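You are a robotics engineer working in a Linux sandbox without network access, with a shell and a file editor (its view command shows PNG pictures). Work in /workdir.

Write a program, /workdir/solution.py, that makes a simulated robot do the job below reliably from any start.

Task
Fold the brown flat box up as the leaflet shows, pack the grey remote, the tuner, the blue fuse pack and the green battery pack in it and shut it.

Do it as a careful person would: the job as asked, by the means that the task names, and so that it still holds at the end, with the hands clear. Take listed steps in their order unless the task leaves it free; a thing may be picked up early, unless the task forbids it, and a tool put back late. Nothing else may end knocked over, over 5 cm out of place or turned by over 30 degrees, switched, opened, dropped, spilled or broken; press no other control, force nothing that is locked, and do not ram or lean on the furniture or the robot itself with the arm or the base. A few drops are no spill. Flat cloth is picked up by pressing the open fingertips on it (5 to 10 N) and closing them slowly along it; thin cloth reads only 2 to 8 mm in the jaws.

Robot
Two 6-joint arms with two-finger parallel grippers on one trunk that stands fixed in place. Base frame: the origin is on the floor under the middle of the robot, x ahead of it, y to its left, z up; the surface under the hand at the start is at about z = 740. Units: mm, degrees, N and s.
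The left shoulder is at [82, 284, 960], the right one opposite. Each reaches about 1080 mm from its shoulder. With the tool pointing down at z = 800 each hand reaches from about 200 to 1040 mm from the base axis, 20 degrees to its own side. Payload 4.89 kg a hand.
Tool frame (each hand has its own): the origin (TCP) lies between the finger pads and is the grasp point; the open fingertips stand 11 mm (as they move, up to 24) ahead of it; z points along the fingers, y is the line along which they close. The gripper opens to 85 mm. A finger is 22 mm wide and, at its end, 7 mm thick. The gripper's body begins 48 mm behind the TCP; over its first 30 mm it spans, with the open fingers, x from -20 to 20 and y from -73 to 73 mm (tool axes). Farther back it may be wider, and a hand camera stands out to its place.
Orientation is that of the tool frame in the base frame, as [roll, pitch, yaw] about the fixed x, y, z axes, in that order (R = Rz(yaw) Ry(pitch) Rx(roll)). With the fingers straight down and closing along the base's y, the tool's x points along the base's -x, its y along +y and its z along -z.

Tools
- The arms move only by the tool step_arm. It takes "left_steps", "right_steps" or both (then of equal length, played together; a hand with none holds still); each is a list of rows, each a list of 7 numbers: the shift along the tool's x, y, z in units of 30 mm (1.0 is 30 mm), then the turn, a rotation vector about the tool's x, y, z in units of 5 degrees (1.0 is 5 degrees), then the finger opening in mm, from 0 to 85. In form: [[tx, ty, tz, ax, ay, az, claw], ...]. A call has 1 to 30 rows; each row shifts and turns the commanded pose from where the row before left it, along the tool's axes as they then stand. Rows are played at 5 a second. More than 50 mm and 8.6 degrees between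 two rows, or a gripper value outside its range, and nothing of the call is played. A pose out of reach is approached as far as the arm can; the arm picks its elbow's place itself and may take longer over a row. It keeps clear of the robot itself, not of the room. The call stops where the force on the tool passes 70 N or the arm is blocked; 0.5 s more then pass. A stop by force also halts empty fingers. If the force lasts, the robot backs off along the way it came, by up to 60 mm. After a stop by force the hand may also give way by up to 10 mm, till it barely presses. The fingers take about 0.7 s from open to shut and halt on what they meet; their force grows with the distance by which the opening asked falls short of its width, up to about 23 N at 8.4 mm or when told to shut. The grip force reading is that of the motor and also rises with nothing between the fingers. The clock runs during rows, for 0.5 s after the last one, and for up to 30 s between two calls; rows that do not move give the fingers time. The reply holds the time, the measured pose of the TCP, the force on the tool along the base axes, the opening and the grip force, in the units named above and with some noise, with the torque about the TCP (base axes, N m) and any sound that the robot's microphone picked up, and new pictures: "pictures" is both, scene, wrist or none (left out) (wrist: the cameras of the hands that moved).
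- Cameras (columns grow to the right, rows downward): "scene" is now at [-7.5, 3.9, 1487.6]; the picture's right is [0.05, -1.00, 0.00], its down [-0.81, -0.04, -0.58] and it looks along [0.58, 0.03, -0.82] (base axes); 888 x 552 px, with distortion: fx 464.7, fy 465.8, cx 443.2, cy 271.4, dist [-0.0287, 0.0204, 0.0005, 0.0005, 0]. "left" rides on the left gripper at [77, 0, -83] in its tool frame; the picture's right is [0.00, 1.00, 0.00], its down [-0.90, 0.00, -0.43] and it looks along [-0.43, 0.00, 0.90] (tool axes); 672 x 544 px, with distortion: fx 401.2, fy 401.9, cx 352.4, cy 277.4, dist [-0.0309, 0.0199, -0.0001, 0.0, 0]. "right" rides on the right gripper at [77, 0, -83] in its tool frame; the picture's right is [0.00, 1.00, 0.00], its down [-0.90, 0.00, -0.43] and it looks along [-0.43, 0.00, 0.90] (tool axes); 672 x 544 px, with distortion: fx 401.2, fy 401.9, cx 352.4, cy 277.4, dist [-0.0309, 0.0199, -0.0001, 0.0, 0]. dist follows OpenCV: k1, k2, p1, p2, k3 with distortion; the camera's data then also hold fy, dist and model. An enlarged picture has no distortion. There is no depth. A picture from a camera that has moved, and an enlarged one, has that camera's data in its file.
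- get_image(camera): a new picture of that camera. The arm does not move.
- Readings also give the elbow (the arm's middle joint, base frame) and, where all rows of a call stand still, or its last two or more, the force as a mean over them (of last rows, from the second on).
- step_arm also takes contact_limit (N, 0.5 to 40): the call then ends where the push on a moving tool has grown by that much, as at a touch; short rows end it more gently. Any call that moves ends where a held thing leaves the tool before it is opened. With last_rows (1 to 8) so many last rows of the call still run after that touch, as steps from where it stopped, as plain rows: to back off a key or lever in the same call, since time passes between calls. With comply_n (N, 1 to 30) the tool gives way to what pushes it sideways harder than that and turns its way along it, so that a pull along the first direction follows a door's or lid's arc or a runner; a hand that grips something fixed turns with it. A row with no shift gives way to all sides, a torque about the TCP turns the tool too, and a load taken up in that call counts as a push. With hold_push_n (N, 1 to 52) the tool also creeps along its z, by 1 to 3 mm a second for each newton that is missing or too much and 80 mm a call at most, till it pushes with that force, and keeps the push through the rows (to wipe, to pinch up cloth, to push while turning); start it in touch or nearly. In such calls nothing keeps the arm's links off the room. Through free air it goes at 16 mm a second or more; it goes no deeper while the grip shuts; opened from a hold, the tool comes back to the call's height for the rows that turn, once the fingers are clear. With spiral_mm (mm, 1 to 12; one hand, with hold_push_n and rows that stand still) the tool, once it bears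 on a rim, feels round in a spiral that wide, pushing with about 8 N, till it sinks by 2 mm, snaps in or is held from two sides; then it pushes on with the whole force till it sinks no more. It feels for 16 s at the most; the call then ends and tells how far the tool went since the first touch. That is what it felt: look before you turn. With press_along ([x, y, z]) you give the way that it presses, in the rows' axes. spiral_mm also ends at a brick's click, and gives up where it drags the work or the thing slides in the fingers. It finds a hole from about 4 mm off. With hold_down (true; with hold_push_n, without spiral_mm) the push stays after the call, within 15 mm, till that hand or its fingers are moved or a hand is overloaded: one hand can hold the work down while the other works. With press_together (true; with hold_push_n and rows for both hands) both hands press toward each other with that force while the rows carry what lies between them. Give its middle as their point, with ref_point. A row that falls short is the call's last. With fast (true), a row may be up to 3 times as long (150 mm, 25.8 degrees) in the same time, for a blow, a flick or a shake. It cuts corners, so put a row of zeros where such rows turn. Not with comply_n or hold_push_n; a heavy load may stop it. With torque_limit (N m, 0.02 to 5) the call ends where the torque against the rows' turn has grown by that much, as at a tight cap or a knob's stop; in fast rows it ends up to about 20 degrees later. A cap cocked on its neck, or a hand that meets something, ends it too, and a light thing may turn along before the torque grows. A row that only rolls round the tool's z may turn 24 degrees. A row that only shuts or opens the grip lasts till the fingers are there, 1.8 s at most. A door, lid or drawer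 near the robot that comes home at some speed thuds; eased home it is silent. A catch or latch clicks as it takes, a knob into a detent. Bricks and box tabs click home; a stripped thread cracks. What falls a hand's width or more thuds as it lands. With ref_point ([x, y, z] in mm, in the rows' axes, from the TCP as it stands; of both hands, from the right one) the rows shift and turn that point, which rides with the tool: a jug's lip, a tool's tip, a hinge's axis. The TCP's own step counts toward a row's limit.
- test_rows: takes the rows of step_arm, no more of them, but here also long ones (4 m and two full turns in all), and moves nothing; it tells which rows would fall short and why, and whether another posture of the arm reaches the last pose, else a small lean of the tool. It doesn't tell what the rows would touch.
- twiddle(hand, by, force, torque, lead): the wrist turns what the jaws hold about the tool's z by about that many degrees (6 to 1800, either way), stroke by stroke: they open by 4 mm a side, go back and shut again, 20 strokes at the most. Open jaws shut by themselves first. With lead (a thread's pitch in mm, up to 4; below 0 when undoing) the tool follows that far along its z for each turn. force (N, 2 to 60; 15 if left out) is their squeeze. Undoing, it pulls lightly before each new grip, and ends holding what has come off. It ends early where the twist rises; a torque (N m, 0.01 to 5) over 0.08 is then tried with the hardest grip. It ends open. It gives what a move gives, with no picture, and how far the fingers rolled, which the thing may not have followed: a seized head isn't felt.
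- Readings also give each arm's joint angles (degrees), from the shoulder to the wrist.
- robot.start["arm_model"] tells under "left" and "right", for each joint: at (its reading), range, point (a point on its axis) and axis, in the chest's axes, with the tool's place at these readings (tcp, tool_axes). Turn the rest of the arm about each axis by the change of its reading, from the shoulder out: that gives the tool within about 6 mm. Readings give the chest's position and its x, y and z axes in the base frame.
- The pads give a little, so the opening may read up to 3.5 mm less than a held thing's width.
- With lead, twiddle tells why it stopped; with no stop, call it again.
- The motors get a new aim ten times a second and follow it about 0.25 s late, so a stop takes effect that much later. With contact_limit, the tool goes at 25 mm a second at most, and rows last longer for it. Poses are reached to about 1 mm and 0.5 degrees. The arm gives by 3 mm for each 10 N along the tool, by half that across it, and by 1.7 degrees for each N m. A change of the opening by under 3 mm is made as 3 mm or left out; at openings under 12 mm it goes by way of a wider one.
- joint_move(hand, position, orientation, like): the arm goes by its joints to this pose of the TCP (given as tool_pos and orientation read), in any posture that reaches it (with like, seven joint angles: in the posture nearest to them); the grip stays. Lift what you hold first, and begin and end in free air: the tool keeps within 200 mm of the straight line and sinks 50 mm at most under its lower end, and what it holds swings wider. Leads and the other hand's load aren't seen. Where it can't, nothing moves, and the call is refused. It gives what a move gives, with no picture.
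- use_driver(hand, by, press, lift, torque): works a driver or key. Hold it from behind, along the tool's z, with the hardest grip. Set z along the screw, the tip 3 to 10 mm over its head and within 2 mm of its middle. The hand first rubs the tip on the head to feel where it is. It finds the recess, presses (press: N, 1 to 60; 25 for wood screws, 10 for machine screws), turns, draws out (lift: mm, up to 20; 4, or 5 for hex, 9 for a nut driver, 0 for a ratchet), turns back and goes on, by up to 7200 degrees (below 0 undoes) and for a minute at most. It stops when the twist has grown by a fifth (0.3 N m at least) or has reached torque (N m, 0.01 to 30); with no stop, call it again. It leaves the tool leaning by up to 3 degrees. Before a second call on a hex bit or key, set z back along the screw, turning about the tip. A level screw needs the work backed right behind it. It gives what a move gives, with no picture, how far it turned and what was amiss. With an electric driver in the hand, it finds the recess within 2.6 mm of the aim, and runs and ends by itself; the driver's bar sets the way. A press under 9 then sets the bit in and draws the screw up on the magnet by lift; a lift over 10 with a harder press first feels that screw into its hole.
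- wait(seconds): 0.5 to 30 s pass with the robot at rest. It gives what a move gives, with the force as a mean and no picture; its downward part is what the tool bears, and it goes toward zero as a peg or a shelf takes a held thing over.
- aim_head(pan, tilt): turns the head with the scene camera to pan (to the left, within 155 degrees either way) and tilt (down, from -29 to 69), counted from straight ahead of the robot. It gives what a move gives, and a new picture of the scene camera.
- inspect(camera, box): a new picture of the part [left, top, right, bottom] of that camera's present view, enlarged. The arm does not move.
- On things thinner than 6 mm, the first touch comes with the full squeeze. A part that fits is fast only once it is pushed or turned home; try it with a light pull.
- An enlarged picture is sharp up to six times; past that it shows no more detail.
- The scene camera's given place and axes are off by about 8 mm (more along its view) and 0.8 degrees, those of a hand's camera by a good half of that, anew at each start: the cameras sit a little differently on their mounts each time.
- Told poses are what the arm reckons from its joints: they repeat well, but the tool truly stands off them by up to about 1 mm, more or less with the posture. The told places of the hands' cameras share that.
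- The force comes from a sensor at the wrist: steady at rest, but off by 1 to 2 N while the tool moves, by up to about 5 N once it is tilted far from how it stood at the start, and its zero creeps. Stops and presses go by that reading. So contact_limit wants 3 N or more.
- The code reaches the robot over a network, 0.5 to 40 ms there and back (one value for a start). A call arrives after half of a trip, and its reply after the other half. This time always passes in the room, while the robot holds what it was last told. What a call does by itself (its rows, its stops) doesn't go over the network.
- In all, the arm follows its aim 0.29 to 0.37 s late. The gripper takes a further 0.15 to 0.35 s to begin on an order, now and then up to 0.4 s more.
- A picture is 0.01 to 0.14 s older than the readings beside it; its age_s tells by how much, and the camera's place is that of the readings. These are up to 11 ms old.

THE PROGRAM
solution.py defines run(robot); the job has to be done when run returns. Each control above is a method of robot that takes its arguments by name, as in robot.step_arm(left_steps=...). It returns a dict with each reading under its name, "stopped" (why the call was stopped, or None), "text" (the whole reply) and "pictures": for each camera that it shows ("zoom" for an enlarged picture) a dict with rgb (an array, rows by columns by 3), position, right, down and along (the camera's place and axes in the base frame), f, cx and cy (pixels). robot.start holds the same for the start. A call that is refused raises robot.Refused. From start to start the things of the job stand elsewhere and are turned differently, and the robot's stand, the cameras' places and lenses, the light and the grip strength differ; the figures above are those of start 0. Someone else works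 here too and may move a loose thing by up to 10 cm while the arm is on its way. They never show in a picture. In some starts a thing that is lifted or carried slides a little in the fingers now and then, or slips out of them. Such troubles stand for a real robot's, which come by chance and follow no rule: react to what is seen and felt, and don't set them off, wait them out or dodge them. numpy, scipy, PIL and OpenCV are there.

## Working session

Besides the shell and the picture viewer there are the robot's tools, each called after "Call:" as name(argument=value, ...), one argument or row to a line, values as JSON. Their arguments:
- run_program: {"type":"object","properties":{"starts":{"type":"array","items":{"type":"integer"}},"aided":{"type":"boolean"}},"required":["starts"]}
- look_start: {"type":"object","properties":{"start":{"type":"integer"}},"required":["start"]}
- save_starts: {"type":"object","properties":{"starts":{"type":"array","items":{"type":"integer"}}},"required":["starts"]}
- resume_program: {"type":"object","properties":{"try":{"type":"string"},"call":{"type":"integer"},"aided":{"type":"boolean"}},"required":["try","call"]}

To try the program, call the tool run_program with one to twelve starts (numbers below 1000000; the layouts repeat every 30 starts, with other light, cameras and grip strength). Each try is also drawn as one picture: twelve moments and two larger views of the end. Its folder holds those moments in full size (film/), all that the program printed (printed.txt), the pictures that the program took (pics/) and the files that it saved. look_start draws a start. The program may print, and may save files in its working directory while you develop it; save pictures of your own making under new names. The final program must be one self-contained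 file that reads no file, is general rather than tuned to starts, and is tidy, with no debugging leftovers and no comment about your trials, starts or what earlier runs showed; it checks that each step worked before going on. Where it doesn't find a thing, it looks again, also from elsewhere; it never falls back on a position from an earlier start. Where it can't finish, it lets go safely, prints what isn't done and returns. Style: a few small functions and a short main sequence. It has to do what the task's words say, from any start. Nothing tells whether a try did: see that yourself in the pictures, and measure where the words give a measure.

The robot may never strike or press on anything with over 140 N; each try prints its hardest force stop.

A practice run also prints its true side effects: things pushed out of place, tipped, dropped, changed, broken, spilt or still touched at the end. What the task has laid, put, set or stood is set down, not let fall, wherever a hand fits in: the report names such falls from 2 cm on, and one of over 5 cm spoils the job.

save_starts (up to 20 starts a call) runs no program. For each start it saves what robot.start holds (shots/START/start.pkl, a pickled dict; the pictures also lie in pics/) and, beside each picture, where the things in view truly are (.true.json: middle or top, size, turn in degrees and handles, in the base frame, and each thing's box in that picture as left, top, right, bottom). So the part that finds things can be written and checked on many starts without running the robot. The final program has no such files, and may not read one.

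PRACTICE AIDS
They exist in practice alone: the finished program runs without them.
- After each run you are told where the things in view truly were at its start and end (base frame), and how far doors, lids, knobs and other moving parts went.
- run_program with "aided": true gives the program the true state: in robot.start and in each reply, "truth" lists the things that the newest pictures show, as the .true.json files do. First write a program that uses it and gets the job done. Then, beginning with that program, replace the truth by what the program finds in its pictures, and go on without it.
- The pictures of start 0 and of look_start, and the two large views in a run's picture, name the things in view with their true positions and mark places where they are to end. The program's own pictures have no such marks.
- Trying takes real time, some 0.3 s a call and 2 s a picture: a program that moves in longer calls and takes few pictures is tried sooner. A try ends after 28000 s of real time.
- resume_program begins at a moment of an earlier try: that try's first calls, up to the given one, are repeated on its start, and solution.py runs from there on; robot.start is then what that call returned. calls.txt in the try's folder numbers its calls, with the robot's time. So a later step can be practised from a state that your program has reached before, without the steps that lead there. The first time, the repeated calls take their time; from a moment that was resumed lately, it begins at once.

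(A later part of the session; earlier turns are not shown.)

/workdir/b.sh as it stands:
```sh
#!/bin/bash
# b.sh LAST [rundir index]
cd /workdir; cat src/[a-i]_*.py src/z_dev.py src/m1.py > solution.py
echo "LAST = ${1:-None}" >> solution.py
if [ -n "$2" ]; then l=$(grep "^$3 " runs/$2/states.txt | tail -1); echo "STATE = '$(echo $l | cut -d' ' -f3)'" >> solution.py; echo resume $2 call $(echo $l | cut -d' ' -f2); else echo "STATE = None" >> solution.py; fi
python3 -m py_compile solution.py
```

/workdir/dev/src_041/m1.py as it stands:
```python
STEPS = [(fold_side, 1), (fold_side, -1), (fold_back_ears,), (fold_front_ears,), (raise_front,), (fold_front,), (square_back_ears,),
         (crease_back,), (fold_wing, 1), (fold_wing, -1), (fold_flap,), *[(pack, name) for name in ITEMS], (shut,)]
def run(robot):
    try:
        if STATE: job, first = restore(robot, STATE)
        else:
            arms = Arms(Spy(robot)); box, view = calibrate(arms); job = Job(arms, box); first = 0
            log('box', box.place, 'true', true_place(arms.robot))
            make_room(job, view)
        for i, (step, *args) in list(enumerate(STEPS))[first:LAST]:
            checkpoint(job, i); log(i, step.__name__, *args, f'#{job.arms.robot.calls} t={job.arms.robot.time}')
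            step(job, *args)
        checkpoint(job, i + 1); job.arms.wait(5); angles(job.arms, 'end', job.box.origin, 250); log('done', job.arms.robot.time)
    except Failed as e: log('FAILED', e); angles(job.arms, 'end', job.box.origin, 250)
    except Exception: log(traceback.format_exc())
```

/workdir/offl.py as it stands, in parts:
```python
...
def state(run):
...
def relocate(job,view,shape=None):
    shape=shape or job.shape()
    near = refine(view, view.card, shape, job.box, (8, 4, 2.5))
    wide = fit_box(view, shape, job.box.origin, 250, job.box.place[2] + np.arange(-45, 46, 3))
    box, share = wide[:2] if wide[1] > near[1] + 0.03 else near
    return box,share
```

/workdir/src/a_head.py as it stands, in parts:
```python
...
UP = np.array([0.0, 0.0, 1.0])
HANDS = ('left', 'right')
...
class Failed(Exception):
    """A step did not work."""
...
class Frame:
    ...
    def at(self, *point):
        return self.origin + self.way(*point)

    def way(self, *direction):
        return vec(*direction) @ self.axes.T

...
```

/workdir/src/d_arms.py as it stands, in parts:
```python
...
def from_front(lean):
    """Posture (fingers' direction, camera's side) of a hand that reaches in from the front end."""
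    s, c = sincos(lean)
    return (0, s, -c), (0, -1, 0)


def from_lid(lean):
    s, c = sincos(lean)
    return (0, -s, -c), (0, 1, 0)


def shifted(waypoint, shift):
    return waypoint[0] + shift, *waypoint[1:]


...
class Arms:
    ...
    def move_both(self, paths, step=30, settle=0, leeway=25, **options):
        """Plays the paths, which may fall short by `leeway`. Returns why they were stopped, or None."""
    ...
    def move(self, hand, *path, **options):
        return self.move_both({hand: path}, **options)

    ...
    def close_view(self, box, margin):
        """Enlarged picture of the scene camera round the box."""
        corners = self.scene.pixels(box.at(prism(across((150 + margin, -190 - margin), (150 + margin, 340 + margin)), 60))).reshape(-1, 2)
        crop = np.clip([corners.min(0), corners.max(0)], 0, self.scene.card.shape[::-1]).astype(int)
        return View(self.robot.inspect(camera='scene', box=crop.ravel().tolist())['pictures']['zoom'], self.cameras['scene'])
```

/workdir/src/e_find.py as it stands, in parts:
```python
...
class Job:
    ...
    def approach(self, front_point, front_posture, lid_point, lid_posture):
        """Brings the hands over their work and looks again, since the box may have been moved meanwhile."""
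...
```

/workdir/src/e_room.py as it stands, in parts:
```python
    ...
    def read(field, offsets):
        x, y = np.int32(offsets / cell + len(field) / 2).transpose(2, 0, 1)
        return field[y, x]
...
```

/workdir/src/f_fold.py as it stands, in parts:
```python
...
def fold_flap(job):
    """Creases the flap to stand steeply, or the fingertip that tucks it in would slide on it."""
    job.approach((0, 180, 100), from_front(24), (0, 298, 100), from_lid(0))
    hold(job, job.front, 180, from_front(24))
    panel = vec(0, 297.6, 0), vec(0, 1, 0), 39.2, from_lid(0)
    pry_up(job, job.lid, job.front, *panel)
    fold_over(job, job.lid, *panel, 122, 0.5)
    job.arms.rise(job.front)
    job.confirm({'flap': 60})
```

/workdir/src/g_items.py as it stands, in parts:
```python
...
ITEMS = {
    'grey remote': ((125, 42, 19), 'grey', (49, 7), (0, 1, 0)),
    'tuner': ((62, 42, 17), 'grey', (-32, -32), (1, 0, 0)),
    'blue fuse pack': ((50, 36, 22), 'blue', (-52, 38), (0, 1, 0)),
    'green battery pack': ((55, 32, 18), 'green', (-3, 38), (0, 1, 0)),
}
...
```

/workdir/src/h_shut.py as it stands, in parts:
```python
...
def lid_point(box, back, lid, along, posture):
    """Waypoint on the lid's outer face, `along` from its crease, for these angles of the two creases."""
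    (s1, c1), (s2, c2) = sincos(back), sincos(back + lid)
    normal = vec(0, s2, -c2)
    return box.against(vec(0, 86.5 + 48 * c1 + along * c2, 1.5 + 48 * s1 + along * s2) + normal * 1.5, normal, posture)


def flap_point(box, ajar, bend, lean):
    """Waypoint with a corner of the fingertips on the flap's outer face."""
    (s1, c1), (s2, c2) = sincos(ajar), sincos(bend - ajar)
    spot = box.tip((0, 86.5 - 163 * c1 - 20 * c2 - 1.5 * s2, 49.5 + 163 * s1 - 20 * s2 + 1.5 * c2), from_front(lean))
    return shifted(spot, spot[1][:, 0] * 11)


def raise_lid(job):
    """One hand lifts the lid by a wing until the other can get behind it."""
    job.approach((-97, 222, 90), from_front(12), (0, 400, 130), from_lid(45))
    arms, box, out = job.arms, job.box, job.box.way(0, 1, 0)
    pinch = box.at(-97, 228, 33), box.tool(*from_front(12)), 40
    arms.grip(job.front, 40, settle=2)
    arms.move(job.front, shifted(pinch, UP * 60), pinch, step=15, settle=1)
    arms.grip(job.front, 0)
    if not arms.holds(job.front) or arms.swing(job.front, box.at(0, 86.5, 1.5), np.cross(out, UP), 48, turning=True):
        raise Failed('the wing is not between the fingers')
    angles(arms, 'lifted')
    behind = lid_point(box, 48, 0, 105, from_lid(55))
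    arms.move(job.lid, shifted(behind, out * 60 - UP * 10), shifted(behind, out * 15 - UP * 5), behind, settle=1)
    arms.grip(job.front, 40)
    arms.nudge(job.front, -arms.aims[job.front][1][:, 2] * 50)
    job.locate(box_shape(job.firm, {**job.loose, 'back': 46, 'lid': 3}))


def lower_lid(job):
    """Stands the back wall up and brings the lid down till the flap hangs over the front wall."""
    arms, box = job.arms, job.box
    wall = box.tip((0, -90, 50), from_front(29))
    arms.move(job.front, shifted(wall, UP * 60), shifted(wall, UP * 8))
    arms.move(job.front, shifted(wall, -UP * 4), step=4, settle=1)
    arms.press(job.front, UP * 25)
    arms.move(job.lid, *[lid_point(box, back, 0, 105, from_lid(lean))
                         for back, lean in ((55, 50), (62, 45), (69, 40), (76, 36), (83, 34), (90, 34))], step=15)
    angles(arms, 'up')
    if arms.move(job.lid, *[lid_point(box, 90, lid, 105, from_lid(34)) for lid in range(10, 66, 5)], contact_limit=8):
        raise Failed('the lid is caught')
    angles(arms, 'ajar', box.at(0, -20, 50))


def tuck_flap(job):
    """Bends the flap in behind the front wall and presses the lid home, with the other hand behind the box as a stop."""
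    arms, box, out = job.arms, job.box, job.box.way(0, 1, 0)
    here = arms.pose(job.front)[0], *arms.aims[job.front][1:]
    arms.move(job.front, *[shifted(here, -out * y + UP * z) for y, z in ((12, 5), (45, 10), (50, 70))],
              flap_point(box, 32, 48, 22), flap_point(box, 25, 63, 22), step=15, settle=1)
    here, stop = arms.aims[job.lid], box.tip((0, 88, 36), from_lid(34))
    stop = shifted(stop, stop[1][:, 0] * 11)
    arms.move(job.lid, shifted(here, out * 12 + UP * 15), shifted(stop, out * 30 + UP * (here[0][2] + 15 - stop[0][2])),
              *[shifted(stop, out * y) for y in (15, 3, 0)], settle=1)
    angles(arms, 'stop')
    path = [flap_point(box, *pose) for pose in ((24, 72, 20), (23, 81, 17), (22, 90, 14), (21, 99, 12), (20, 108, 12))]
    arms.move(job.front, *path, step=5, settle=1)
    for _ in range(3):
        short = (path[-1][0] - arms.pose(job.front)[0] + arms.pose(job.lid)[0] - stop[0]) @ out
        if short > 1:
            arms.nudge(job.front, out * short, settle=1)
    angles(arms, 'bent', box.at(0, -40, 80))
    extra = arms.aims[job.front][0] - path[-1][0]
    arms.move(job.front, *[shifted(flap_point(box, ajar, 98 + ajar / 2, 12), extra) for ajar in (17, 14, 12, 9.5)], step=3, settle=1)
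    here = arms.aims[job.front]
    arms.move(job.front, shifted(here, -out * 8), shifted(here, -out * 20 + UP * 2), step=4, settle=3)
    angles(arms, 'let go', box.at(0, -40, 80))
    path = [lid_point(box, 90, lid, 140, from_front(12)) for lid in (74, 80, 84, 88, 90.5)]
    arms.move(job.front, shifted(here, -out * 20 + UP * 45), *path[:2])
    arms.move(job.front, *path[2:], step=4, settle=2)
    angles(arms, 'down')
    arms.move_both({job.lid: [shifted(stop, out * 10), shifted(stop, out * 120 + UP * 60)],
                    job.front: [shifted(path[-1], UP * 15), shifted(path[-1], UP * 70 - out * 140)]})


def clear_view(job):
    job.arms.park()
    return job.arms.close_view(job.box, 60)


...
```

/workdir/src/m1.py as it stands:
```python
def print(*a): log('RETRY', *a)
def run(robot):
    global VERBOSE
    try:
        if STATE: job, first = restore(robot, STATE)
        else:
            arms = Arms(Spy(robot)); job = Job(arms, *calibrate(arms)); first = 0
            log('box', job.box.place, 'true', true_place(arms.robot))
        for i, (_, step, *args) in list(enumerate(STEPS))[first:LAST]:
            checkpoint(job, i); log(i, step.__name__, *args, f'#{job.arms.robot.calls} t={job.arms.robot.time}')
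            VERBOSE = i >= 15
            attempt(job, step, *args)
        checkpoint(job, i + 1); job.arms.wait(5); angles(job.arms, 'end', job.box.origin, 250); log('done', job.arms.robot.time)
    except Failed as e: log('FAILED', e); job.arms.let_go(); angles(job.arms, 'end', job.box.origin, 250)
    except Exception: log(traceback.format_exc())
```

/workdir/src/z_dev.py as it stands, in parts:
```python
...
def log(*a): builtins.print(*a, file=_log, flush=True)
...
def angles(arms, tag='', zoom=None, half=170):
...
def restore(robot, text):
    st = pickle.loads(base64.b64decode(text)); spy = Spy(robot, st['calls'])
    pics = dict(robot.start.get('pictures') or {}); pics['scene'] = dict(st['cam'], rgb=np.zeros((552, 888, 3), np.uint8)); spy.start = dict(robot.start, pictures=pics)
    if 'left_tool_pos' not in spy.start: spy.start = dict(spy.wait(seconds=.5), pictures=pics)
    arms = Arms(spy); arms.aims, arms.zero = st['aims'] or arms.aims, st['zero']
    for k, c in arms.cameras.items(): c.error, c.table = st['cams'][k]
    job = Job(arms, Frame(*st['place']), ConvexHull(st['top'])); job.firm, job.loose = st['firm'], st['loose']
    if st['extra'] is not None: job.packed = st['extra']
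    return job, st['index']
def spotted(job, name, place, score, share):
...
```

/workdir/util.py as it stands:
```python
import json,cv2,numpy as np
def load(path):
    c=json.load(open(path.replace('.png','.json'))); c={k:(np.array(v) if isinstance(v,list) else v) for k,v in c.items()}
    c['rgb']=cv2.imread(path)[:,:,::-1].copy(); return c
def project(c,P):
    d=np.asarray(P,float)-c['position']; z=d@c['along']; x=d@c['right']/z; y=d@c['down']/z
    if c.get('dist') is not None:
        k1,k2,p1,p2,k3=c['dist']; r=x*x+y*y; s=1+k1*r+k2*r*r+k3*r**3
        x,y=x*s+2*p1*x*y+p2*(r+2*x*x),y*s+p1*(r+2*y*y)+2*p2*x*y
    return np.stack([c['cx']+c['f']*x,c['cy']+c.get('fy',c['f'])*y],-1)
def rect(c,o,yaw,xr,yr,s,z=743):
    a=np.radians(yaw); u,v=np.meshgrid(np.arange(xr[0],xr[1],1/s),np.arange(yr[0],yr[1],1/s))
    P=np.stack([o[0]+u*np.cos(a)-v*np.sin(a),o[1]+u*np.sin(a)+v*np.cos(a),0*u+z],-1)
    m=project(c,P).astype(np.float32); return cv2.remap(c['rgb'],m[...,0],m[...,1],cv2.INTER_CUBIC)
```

```bash
cd /workdir; cat > mkstate.py <<'P'
from offl import *
run=sys.argv[1]
job,V,files,wide=state(run); job.loose['flap']=60
call=[int(l.split()[0]) for l in open(f'runs/{run}/calls.txt') if 'get_image' in l][-1]
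last=[i for i,f in enumerate(files) if 'left' in f or 'right' in f][-1]
job.box,s=relocate(job,V(files[last+2]))
cam={k:v for k,v in wide.picture.items() if k!='rgb'}
st=dict(index=15,calls=call,place=job.box.place,firm=job.firm,loose=job.loose,aims=None,zero={h:np.zeros(3) for h in HANDS},cams={k:(c.error,c.table) for k,c in job.arms.cameras.items()},top=job.top.points[job.top.vertices],cam=cam,extra=list(ITEMS))
open(f'runs/{run}/states.txt','w').write(f"15 {call} {base64.b64encode(pickle.dumps(st)).decode()}\n")
print(run,call,job.box.place.round(1),round(s,2))
P
for s in 1262 1392 1490; do python3 mkstate.py 059_start$s; done
python3 - <<'P'
p='/workdir/src/h_shut.py'; s=open(p).read()
s=s.replace("""    here = arms.aims[job.front]
    arms.move(job.front, shifted(here, -out * 8)""","""    angles(arms, 'in', box.at(0, -40, 80))
    here = arms.aims[job.front]
    arms.move(job.front, shifted(here, -out * 8)""")
s=s.replace("""    arms.move(job.front, *path[2:], step=4, settle=2)
""","""    angles(arms, 'over', box.at(0, -40, 80))
    arms.move(job.front, *path[2:], step=4, settle=2)
""")
open(p,'w').write(s)
P
cat > tl.sh <<'P'
#!/bin/bash
for r in "$@"; do echo $r; grep -E "RETRY|FAILED|limit at|Error|^   (lifted|up|ajar|stop|bent|in|let go|over|down|end) #" runs/$r/log.txt | sed -E 's/gaps [0-9. ]+//; s/ (frwa|inwa|[LR]frea|[LR]baea|wato|[LR]si)=[0-9]+//g; s/ +/ /g; s/\.0,/,/g; s/, 74[0-9].0//' | cut -c1-150; done
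P
chmod +x tl.sh; ./b.sh 16 059_start1490 15
```

```text
059_start1262 413 [620.4 -83.6  22.6] 0.7
059_start1392 385 [ 610.3 -135.4   11. ] 0.67
059_start1490 399 [ 584.3 -155.2   20.9] 0.7
resume 059_start1490 call 399
```

Call:
resume_program(
  try="059_start1490",
  call=399,
  aided=true,
)

```text
start 1490: the program ran to its end; ended at 779 s after 74 calls; force stops 0; side effects: none; picture: runs/060_start1490/film.png
truly, at the start (base frame, mm): brown flat box middle [581.0, -150.0, 741.0], turned 22.0 degrees; grey remote middle [740.0, -462.0, 749.0], turned -17.0 degrees; brown flat box inside top [580.0, -148.0, 743.0], turned 22.0 degrees; tuner middle [584.0, -429.0, 748.0], turned -38.0 degrees; blue fuse pack middle [596.0, 293.0, 751.0], turned -179.0 degrees; green battery pack middle [791.0, 268.0, 749.0], turned 163.0 degrees; brown flat box right lid wing middle [607.0, 97.0, 741.0], turned to 0.0 degrees (shut 90.0, open 0.0); brown flat box lid middle [501.0, 51.0, 741.0], turned to -0.0 degrees (shut 90.0, open 0.0); brown flat box lid flap middle [464.0, 145.0, 741.0], turned to 0.0 degrees (shut 90.0, open 0.0); brown flat box right back ear middle [657.0, -1.0, 741.0], turned to 0.0 degrees (shut 90.0, open 0.0); brown flat box back wall middle [540.0, -47.0, 741.0], turned to -0.0 degrees (shut 90.0, open 0.0); brown flat box left lid wing middle [392.0, 11.0, 741.0], turned to 0.0 degrees (shut 90.0, open 0.0); brown flat box left front ear middle [506.0, -301.0, 741.0], turned to -0.0 degrees (shut 90.0, open 0.0); brown flat box inner wall middle [642.0, -303.0, 741.0], turned to -0.0 degrees (shut 90.0, open 0.0); brown flat box wall top middle [632.0, -278.0, 741.0], turned to -0.0 degrees (shut 90.0, open 0.0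); brown flat box front wall middle [622.0, -253.0, 741.0], turned to -0.0 degrees (shut 90.0, open 0.0)
truly, at the end (base frame, mm): brown flat box middle [587.0, -160.0, 741.0], turned 21.0 degrees; grey remote middle [633.0, -132.0, 752.0], turned 20.0 degrees; brown flat box inside top [586.0, -159.0, 743.0], turned 21.0 degrees; tuner middle [573.0, -200.0, 751.0], turned -70.0 degrees; blue fuse pack middle [523.0, -142.0, 754.0], turned 111.0 degrees; green battery pack middle [570.0, -121.0, 752.0], turned 111.0 degrees; brown flat box lid flap middle [563.0, -98.0, 953.0], turned to 28.6 degrees (shut 90.0, open 0.0); brown flat box wall top middle [617.0, -238.0, 789.0], turned to 91.9 degrees (shut 90.0, open 0.0); brown flat box left front ear middle [549.0, -264.0, 766.0], turned to 89.6 degrees (shut 90.0, open 0.0); brown flat box front wall middle [618.0, -241.0, 766.0], turned to 89.4 degrees (shut 90.0, open 0.0); brown flat box inner wall middle [616.0, -235.0, 766.0], turned to 87.2 degrees (shut 90.0, open 0.0); brown flat box left lid wing middle [468.0, -122.0, 858.0], turned to 89.3 degrees (shut 90.0, open 0.0); brown flat box lid middle [552.0, -69.0, 859.0], turned to 51.3 degrees (shut 90.0, open 0.0); brown flat box left side middle [492.0, -197.0, 766.0], turned to 89.6 degrees (shut 90.0, open 0.0); brown flat box right lid wing middle [648.0, -52.0, 858.0], turned to 94.2 degrees (shut 90.0, open 0.0); brown flat box right side middle [682.0, -124.0, 766.0], turned to 89.6 degrees (shut 90.0, open 0.0)
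truly, parts that move: brown flat box right lid wing turns from 90 (shut) to 0 (open) degrees: 0 at the start, 0 to 166.8 on the way, 94.2 at the end; brown flat box lid turns from 90 (shut) to 0 (open) degrees: -0 at the start, -1.9 to 89.1 on the way, 51.3 at the end; brown flat box lid flap turns from 90 (shut) to 0 (open) degrees: 0 at the start, 0 to 122.3 on the way, 28.6 at the end; brown flat box right back ear turns from 90 (shut) to 0 (open) degrees: 0 at the start, -39.2 to 172 on the way, 92.8 at the end; brown flat box back wall turns from 90 (shut) to 0 (open) degrees: -0 at the start, -1.3 to 90.7 on the way, 60.3 at the end; brown flat box left lid wing turns from 90 (shut) to 0 (open) degrees: 0 at the start, 0 to 166.8 on the way, 89.3 at the end; brown flat box left front ear turns from 90 (shut) to 0 (open) degrees: -0 at the start, -63.3 to 145.3 on the way, 89.6 at the end; brown flat box inner wall turns from 90 (shut) to 0 (open) degrees: -0 at the start, -0 to 125.7 on the way, 87.2 at the end
```

```bash
cd /workdir; ./tl.sh 060_start1490 | head -16; ls runs/060_start1490/pics | grep png | tr '\n' ' '
```

```text
060_start1490
 lifted #410 R [ 1.2 2. -1.3] L [0. 0.1 0. ] bawa=47 Lliwi=90 li=2 lifl=65 Rliwi=95 [585, -156] 21.0 0
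 up #420 R [-1.4 -1.6 24.8] L [ 0. 1.3 -0.2] Lliwi=90 li=7 lifl=65 Rliwi=95 [585, -156] 21.0 0
 ajar #422 R [-0.8 -1.4 24.8] L [0.4 1.9 0.7] bawa=91 Lliwi=90 li=64 lifl=65 Rliwi=95 [585, -156] 21.0 0
 stop #425 R [-0.2 0.2 0.6] L [ 0.5 0.5 -0.6] bawa=91 li=64 lifl=66 [585, -156] 21.0 0
 bent #427 R [ 1.9 -3.2 1.5] L [-1.3 4.6 -0.3] bawa=87 li=73 lifl=104 [585, -156] 21.0 0
 in #429 R [ 0.6 -2.7 0.7] L [-1. 3.6 -0.4] bawa=88 li=83 lifl=101 [585, -156] 21.0 0
 let go #431 R [ 0. 0.9 -0.2] L [ 0. 1. -0.1] bawa=87 li=82 lifl=92 [586, -158] 21.0 0
 over #433 R [0. 0.6 0.5] L [ 0.2 0.4 -0.2] bawa=88 li=82 lifl=66 [586, -158] 21.0 0
 down #435 R [-1.8 2.1 9.4] L [ 0.4 0.4 -0.6] bawa=90 li=89 [586, -158] 21.0 0
RETRY Trying again: the lid has not stayed shut.
 up #454 R [-1.2 -2.3 24.1] L [ 0.3 0.2 -0.5] Lliwi=90 li=50 lifl=29 Rliwi=94 [586, -158] 21.0 0
RETRY Trying again: the lid is caught.
 up #469 R [-0.7 -1.2 23.6] L [ 1.2 0.5 -0.1] Lliwi=90 li=51 lifl=29 Rliwi=94 [587, -159] 21.0 0
FAILED the lid is caught
 end #473 R [-0.8 -0.9 0.3] L [ 2.7 0.3 -0.8] Lliwi=89 li=51 lifl=29 Rliwi=94 [587, -160] 21.0 0
449_left.png 452_zoom.png 453_zoom.png 455_zoom.png 460_scene.png 464_zoom.png 470_scene.png 472_zoom.png 475_scene.png 477_zoom.png 479_zoom.png 481_zoom.png 483_zoom.png 485_scene.png 489_zoom.png 490_zoom.png 495_zoom.png 496_zoom.png 498_zoom.png 504_scene.png 510_zoom.png 511_zoom.png 513_zoom.png 519_scene.png 523_zoom.png 
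```

```bash
cd /workdir; python3 - <<'P'
from PIL import Image
d='runs/060_start1490/pics/'
ims=[Image.open(d+f+'.png') for f in ('479_zoom','481_zoom','483_zoom','510_zoom')]
o=Image.new('RGB',(1400,868))
for k,i in enumerate(ims):
    i=i.copy(); i.thumbnail((700,434)); o.paste(i,((k%2)*700,(k//2)*434))
o.save('dev/f1490.png')
P
```

```text
(no output)
```

View /workdir/dev/f1490.png

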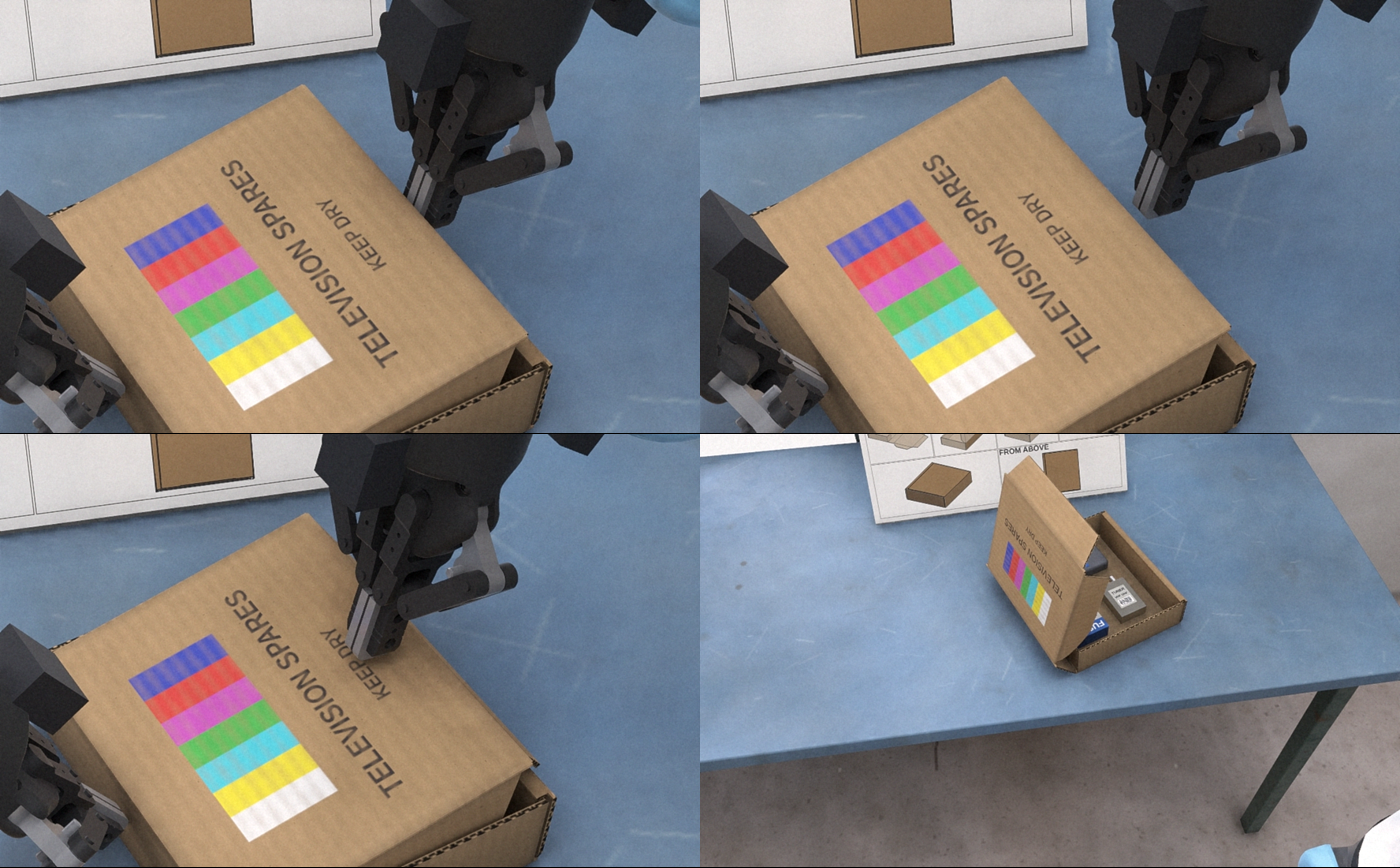

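```bash
cd /workdir; python3 - <<'P'
p='src/f_fold.py'; s=open(p).read()
s=s.replace("*panel, 122, 0.5)","*panel, 120, 0.5)"); open(p,'w').write(s)
p='src/h_shut.py'; s=open(p).read()
s=s.replace("163 * c1 - 20 * c2 - 1.5 * s2, 49.5 + 163 * s1 - 20 * s2","163 * c1 - 16 * c2 - 1.5 * s2, 49.5 + 163 * s1 - 16 * s2")
s=s.replace("flap_point(box, 32, 48, 22), flap_point(box, 25, 63, 22)","flap_point(box, 32, 46, 22), flap_point(box, 25, 60, 22)")
s=s.replace("((24, 72, 20), (23, 81, 17), (22, 90, 14), (21, 99, 12), (20, 108, 12))","((24, 70, 20), (23, 80, 17), (22, 90, 14), (21, 99, 12), (20, 108, 12))")
s=s.replace('"""Bends the flap in behind the front wall and presses the lid home, with the other hand behind the box as a stop."""','"""Bends the flap in behind the front wall till the fingertips rest on that wall, with the other hand behind the box as a stop."""')
a=s.index("    arms.move(job.front, *[shifted(flap_point(box, ajar, 98"); b=s.index("def clear_view")
s=s[:a]+'''    arms.move(job.front, *[shifted(flap_point(box, ajar, 98 + ajar / 2, 12), extra) for ajar in (17, 14, 11, 8, 5)], step=3, settle=1)
    angles(arms, 'in', box.at(0, -40, 80))


def press_lid(job):
    """The hand from behind the box takes the lid over before the flap is let go, and presses it home."""
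    arms, box, out = job.arms, job.box, job.box.way(0, 1, 0)
    stop, flap = arms.aims[job.lid], arms.aims[job.front]
    path = [lid_point(box, 90, lid, 115, from_lid(34)) for lid in (72, 80, 84, 88, 91)]
    arms.move(job.lid, shifted(stop, out * 15), shifted(stop, out * 15 + UP * 60), *path[:2])
    angles(arms, 'over', box.at(0, -40, 80))
    caught = arms.move(job.lid, path[2], step=4, contact_limit=15)
    arms.move(job.front, shifted(flap, UP * 5 - out * 3), shifted(flap, UP * 7 - out * 25), step=5)
    angles(arms, 'let go', box.at(0, -40, 80))
    if caught or arms.move(job.lid, *path[3:], step=4, settle=2, contact_limit=25):
        raise Failed('the lid is caught')
    angles(arms, 'down')
    arms.move_both({job.lid: [shifted(path[-1], UP * 15), shifted(path[-1], UP * 70 + out * 200)],
                    job.front: [shifted(flap, UP * 15 - out * 40), shifted(flap, UP * 70 - out * 110)]})


'''+s[b:]
s=s.replace("    tuck_flap(job)\n    view","    tuck_flap(job)\n    press_lid(job)\n    view")
open(p,'w').write(s)
P
./b.sh 16 059_start1490 15
```

```text
resume 059_start1490 call 399
```

Call:
resume_program(
  try="059_start1490",
  call=399,
  aided=true,
)

```text
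start 1490: the program ran to its end; ended at 735 s after 43 calls; force stops 0; side effects: none; picture: runs/061_start1490/film.png
truly, at the start (base frame, mm): brown flat box middle [581.0, -150.0, 741.0], turned 22.0 degrees; grey remote middle [740.0, -462.0, 749.0], turned -17.0 degrees; brown flat box inside top [580.0, -148.0, 743.0], turned 22.0 degrees; tuner middle [584.0, -429.0, 748.0], turned -38.0 degrees; blue fuse pack middle [596.0, 293.0, 751.0], turned -179.0 degrees; green battery pack middle [791.0, 268.0, 749.0], turned 163.0 degrees; brown flat box right lid wing middle [607.0, 97.0, 741.0], turned to 0.0 degrees (shut 90.0, open 0.0); brown flat box lid middle [501.0, 51.0, 741.0], turned to -0.0 degrees (shut 90.0, open 0.0); brown flat box lid flap middle [464.0, 145.0, 741.0], turned to 0.0 degrees (shut 90.0, open 0.0); brown flat box right back ear middle [657.0, -1.0, 741.0], turned to 0.0 degrees (shut 90.0, open 0.0); brown flat box back wall middle [540.0, -47.0, 741.0], turned to -0.0 degrees (shut 90.0, open 0.0); brown flat box left lid wing middle [392.0, 11.0, 741.0], turned to 0.0 degrees (shut 90.0, open 0.0); brown flat box left front ear middle [506.0, -301.0, 741.0], turned to -0.0 degrees (shut 90.0, open 0.0); brown flat box inner wall middle [642.0, -303.0, 741.0], turned to -0.0 degrees (shut 90.0, open 0.0); brown flat box wall top middle [632.0, -278.0, 741.0], turned to -0.0 degrees (shut 90.0, open 0.0); brown flat box front wall middle [622.0, -253.0, 741.0], turned to -0.0 degrees (shut 90.0, open 0.0)
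truly, at the end (base frame, mm): brown flat box middle [586.0, -157.0, 741.0], turned 21.0 degrees; grey remote middle [632.0, -129.0, 752.0], turned 20.0 degrees; brown flat box inside top [585.0, -155.0, 743.0], turned 21.0 degrees; tuner middle [572.0, -197.0, 751.0], turned -70.0 degrees; blue fuse pack middle [522.0, -138.0, 754.0], turned 110.0 degrees; green battery pack middle [570.0, -118.0, 752.0], turned 111.0 degrees; brown flat box wall top middle [616.0, -235.0, 789.0], turned to 92.4 degrees (shut 90.0, open 0.0); brown flat box left front ear middle [548.0, -261.0, 766.0], turned to 89.6 degrees (shut 90.0, open 0.0); brown flat box front wall middle [617.0, -238.0, 766.0], turned to 89.4 degrees (shut 90.0, open 0.0); brown flat box lid flap middle [613.0, -227.0, 768.0], turned to 86.3 degrees (shut 90.0, open 0.0); brown flat box inner wall middle [614.0, -231.0, 766.0], turned to 86.8 degrees (shut 90.0, open 0.0); brown flat box lid middle [583.0, -150.0, 788.0], turned to 93.3 degrees (shut 90.0, open 0.0); brown flat box left lid wing middle [494.0, -188.0, 770.0], turned to 89.6 degrees (shut 90.0, open 0.0); brown flat box left side middle [491.0, -193.0, 766.0], turned to 89.6 degrees (shut 90.0, open 0.0); brown flat box right lid wing middle [674.0, -119.0, 770.0], turned to 93.9 degrees (shut 90.0, open 0.0); brown flat box right side middle [681.0, -121.0, 766.0], turned to 89.6 degrees (shut 90.0, open 0.0)
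truly, parts that move: brown flat box right lid wing turns from 90 (shut) to 0 (open) degrees: 0 at the start, 0 to 94.6 on the way, 93.9 at the end; brown flat box lid turns from 90 (shut) to 0 (open) degrees: -0 at the start, -2 to 93.3 on the way, 93.3 at the end; brown flat box lid flap turns from 90 (shut) to 0 (open) degrees: 0 at the start, 0 to 102.3 on the way, 86.3 at the end; brown flat box right back ear turns from 90 (shut) to 0 (open) degrees: 0 at the start, 0 to 96.5 on the way, 89.4 at the end; brown flat box back wall turns from 90 (shut) to 0 (open) degrees: -0 at the start, -0 to 90.7 on the way, 87.4 at the end; brown flat box left lid wing turns from 90 (shut) to 0 (open) degrees: 0 at the start, 0 to 94.5 on the way, 89.6 at the end; brown flat box left front ear turns from 90 (shut) to 0 (open) degrees: -0 at the start, -0 to 89.6 on the way, 89.6 at the end; brown flat box inner wall turns from 90 (shut) to 0 (open) degrees: -0 at the start, -0 to 86.8 on the way, 86.8 at the end
```

```bash
cd /workdir; ./tl.sh 061_start1490 | head -16
```

```text
061_start1490
 lifted #410 R [ 1.6 1.6 -0.8] L [-0.1 0. 0. ] bawa=46 Lliwi=90 li=2 lifl=65 Rliwi=95 [586, -157] 21.0 0
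 up #419 R [-1.8 -2. 21.9] L [ 0.3 1.1 -1. ] bawa=85 Lliwi=90 li=7 lifl=65 Rliwi=95 [586, -157] 21.0 0
 ajar #421 R [-1.5 -2.1 22. ] L [0.8 1.5 0.6] bawa=91 Lliwi=90 li=64 lifl=65 Rliwi=95 [586, -157] 21.0 0
 stop #424 R [0.4 0.3 0.7] L [ 0.4 1.1 -0.2] bawa=90 Lliwi=90 li=64 lifl=65 [586, -157] 21.0 0
 bent #426 R [ 2.7 -3.7 2.2] L [-1.7 5.3 -0.1] bawa=87 Lliwi=90 li=73 lifl=102 [586, -157] 21.0 0
 in #428 R [-3.1 -0.8 14.4] L [-0.1 3.5 -0.2] bawa=88 Lliwi=90 li=86 lifl=98 [586, -157] 21.0 0
 over #430 R [-3.1 -0.8 14.5] L [ 1.2 0.3 -0.3] bawa=87 Lliwi=90 li=86 lifl=95 Rliwi=94 [586, -157] 21.0 0
 let go #433 R [ 0.2 0.6 -0.4] L [1. 0.4 1.5] bawa=87 Lliwi=90 li=87 lifl=90 Rliwi=94 [586, -157] 21.0 0
 down #435 R [0.2 0.5 0. ] L [1.1 0.1 1. ] bawa=87 Lliwi=90 li=93 lifl=86 Rliwi=94 [586, -157] 21.0 0
 end #442 R [0.3 0.3 0.1] L [ 2.3 0.6 -0.9] Lliwi=90 li=93 lifl=86 Rliwi=94 [586, -157] 21.0 0
```

```bash
cd /workdir; python3 - <<'P'
p='src/h_shut.py'; s=open(p).read()
s=s.replace('''def lower_lid(job):
    """Stands the back wall up and brings the lid down till the flap hangs over the front wall."""
''','''def lower_lid(job, bend, along):
    """Stands the back wall up and brings the lid down from its `bend`, till the flap hangs over the front wall."""
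''')
s=s.replace("lid_point(box, back, 0, 105, from_lid(lean))","lid_point(box, back, bend, along, from_lid(lean))")
s=s.replace("lid_point(box, 90, lid, 105, from_lid(34)) for lid in range(10, 66, 5)","lid_point(box, 90, lid, along, from_lid(34)) for lid in range(bend + 10, 66, 5)")
s=s.replace('''        raise_lid(job)
    else:
        job.approach((0, -130, 130), from_front(29), (0, 260, 130), from_lid(45))
    job.loose.update({'back': 45, 'lid': 30})
    lower_lid(job)
''','''        raise_lid(job)
        bend, along = 0, 105
    else:
        job.approach((0, -130, 130), from_front(29), (0, 260, 130), from_lid(45))
        bend, along = 40, 30   # a creased lid pushed higher up would come down before the back wall stands
    job.loose.update({'back': 55, 'lid': 45})
    lower_lid(job, bend, along)
''')
open(p,'w').write(s)
p='src/z_dev.py'; s=open(p).read()
s=s.replace("    return job, st['index']","    if 'lid' in job.loose: job.view_while_open = arms.close_view(job.box, 60)\n    return job, st['index']")
open(p,'w').write(s)
P
sed -n '425,440p' runs/059_start1490/calls.txt | tr '\n' ';'
```

```text
425 716.5 s step_arm;426 718.1 s step_arm;427 720.0 s step_arm;428 721.9 s step_arm;429 725.5 s step_arm;430 726.5 s step_arm;431 727.4 s step_arm;432 727.4 s inspect;433 727.5 s inspect;434 731.5 s step_arm;435 731.5 s inspect;436 733.2 s step_arm;437 734.6 s step_arm;438 735.9 s step_arm;439 736.9 s step_arm;440 740.7 s step_arm;
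```

```bash
cd /workdir; python3 - <<'P'
import pickle,base64
l=open('runs/059_start1490/states.txt').read().split('\n')[0]
st=pickle.loads(base64.b64decode(l.split()[2])); st['calls']=429; st['loose'].update({'back':55,'lid':45})
open('runs/059_start1490/states.txt','a').write(f"16 429 {base64.b64encode(pickle.dumps(st)).decode()}\n")
P
./b.sh 16 059_start1490 16
```

```text
resume 059_start1490 call 429
```

Call:
resume_program(
  try="059_start1490",
  call=429,
  aided=true,
)

```text
start 1490: the program ran to its end; ended at 777 s after 37 calls; force stops 1, the hardest at 78 N; side effects: none; picture: runs/062_start1490/film.png
truly, at the start (base frame, mm): brown flat box middle [581.0, -150.0, 741.0], turned 22.0 degrees; grey remote middle [740.0, -462.0, 749.0], turned -17.0 degrees; brown flat box inside top [580.0, -148.0, 743.0], turned 22.0 degrees; tuner middle [584.0, -429.0, 748.0], turned -38.0 degrees; blue fuse pack middle [596.0, 293.0, 751.0], turned -179.0 degrees; green battery pack middle [791.0, 268.0, 749.0], turned 163.0 degrees; brown flat box right lid wing middle [607.0, 97.0, 741.0], turned to 0.0 degrees (shut 90.0, open 0.0); brown flat box lid middle [501.0, 51.0, 741.0], turned to -0.0 degrees (shut 90.0, open 0.0); brown flat box lid flap middle [464.0, 145.0, 741.0], turned to 0.0 degrees (shut 90.0, open 0.0); brown flat box right back ear middle [657.0, -1.0, 741.0], turned to 0.0 degrees (shut 90.0, open 0.0); brown flat box back wall middle [540.0, -47.0, 741.0], turned to -0.0 degrees (shut 90.0, open 0.0); brown flat box left lid wing middle [392.0, 11.0, 741.0], turned to 0.0 degrees (shut 90.0, open 0.0); brown flat box left front ear middle [506.0, -301.0, 741.0], turned to -0.0 degrees (shut 90.0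, open 0.0); brown flat box inner wall middle [642.0, -303.0, 741.0], turned to -0.0 degrees (shut 90.0, open 0.0); brown flat box wall top middle [632.0, -278.0, 741.0], turned to -0.0 degrees (shut 90.0, open 0.0); brown flat box front wall middle [622.0, -253.0, 741.0], turned to -0.0 degrees (shut 90.0, open 0.0)
truly, at the end (base frame, mm): brown flat box middle [588.0, -160.0, 741.0], turned 21.0 degrees; grey remote middle [634.0, -132.0, 752.0], turned 20.0 degrees; brown flat box inside top [587.0, -158.0, 743.0], turned 21.0 degrees; tuner middle [573.0, -200.0, 751.0], turned -70.0 degrees; blue fuse pack middle [524.0, -141.0, 754.0], turned 110.0 degrees; green battery pack middle [571.0, -120.0, 752.0], turned 111.0 degrees; brown flat box wall top middle [617.0, -238.0, 789.0], turned to 94.4 degrees (shut 90.0, open 0.0); brown flat box left front ear middle [549.0, -263.0, 766.0], turned to 89.6 degrees (shut 90.0, open 0.0); brown flat box front wall middle [618.0, -241.0, 766.0], turned to 89.4 degrees (shut 90.0, open 0.0); brown flat box inner wall middle [616.0, -234.0, 765.0], turned to 84.7 degrees (shut 90.0, open 0.0); brown flat box lid flap middle [614.0, -230.0, 764.0], turned to 85.0 degrees (shut 90.0, open 0.0); brown flat box lid middle [585.0, -153.0, 786.0], turned to 94.7 degrees (shut 90.0, open 0.0); brown flat box left side middle [493.0, -195.0, 766.0], turned to 89.7 degrees (shut 90.0, open 0.0); brown flat box left lid wing middle [495.0, -190.0, 768.0], turned to 89.6 degrees (shut 90.0, open 0.0); brown flat box right lid wing middle [676.0, -121.0, 768.0], turned to 92.7 degrees (shut 90.0, open 0.0); brown flat box right side middle [683.0, -124.0, 766.0], turned to 89.7 degrees (shut 90.0, open 0.0)
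truly, parts that move: brown flat box right lid wing turns from 90 (shut) to 0 (open) degrees: 0 at the start, 0 to 94.6 on the way, 92.7 at the end; brown flat box lid turns from 90 (shut) to 0 (open) degrees: -0 at the start, -1.9 to 94.7 on the way, 94.7 at the end; brown flat box lid flap turns from 90 (shut) to 0 (open) degrees: 0 at the start, 0 to 105.5 on the way, 85 at the end; brown flat box right back ear turns from 90 (shut) to 0 (open) degrees: 0 at the start, 0 to 96.5 on the way, 89.4 at the end; brown flat box back wall turns from 90 (shut) to 0 (open) degrees: -0 at the start, -0 to 90.7 on the way, 87.5 at the end; brown flat box left lid wing turns from 90 (shut) to 0 (open) degrees: 0 at the start, 0 to 94.5 on the way, 89.6 at the end; brown flat box left front ear turns from 90 (shut) to 0 (open) degrees: -0 at the start, -0 to 89.7 on the way, 89.6 at the end; brown flat box inner wall turns from 90 (shut) to 0 (open) degrees: -0 at the start, -0 to 86.8 on the way, 84.7 at the end
```

```bash
cd /workdir; ./tl.sh 062_start1490 | head -16; grep seen runs/062_start1490/log.txt | cut -c1-150 | head -3
```

```text
062_start1490
 up #442 R [-1.1 -2.3 22.8] L [-0.5 0.3 0.8] bawa=79 li=59 lifl=66 Rliwi=94 [587, -158] 21.0 0
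 ajar #444 R [-0.8 -1.8 22.6] L [ 0.5 -0.5 3.9] bawa=85 li=73 lifl=66 Rliwi=93 [587, -158] 21.0 0
 stop #447 R [ 0.3 -0.9 0.1] L [ 0.2 1.8 -0.3] bawa=84 Lliwi=90 li=67 lifl=71 [588, -161] 21.0 0
 bent #450 R [-0.8 -2.9 0.6] L [ 0. 1.9 -0.3] bawa=84 li=71 lifl=101 Rliwi=93 [588, -160] 21.0 0
 in #452 R [-4.6 -0.8 17.2] L [ 0.5 -0.1 -0.3] bawa=86 li=81 lifl=99 Rliwi=93 [588, -160] 21.0 0
 over #454 R [-4.1 -0.7 17.2] L [-0.5 1.4 2.7] bawa=86 Lliwi=90 li=84 lifl=99 Rliwi=93 [588, -160] 21.0 0
 let go #457 R [-0.5 0.1 0. ] L [-0.2 -0.4 1.3] bawa=87 Lliwi=90 li=88 lifl=90 Rliwi=93 [588, -160] 21.0 0
 down #459 R [-0.7 0. -0.2] L [ 1.3 -0.6 1. ] bawa=88 Lliwi=90 li=95 lifl=85 Rliwi=93 [588, -160] 21.0 0
 end #466 R [-0.4 -0.6 -0.3] L [ 2.3 -0.1 -1.1] Lliwi=90 li=95 lifl=85 Rliwi=93 [588, -160] 21.0 0
   seen #434 [ 587.7 -157.8   21.1] err [0.7 0.2 0.1] share 0.91 0.91 score 0.73 frwa=89 inwa=84 Lfrea=90 Lliwi=90 Lsi=90 li=48 lifl=66 Rliwi=94 Rsi=9
   seen #436 [ 587.7 -157.9   21.1] err [0.7 0.1 0.1] share 0.91 0.91 score 0.73 bawa=52 frwa=89 inwa=84 Lfrea=90 Lliwi=90 Lsi=90 li=48 lifl=66 Rsi=90
   seen #464 [ 588.4 -159.8   21. ] err [ 0.4  0.2 -0. ] share 0.8 0.7 score 0.88 frwa=89 inwa=85 Lfrea=90 Lliwi=90 Lsi=90 li=95 lifl=85 Rliwi=93 Rsi=
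```

```bash
cd /workdir; sed -i 's/for lid in (72, 80, 84, 88, 91)/for lid in (72, 80, 84, 88, 90.5)/' src/h_shut.py; ./b.sh
```

```text
(no output)
```

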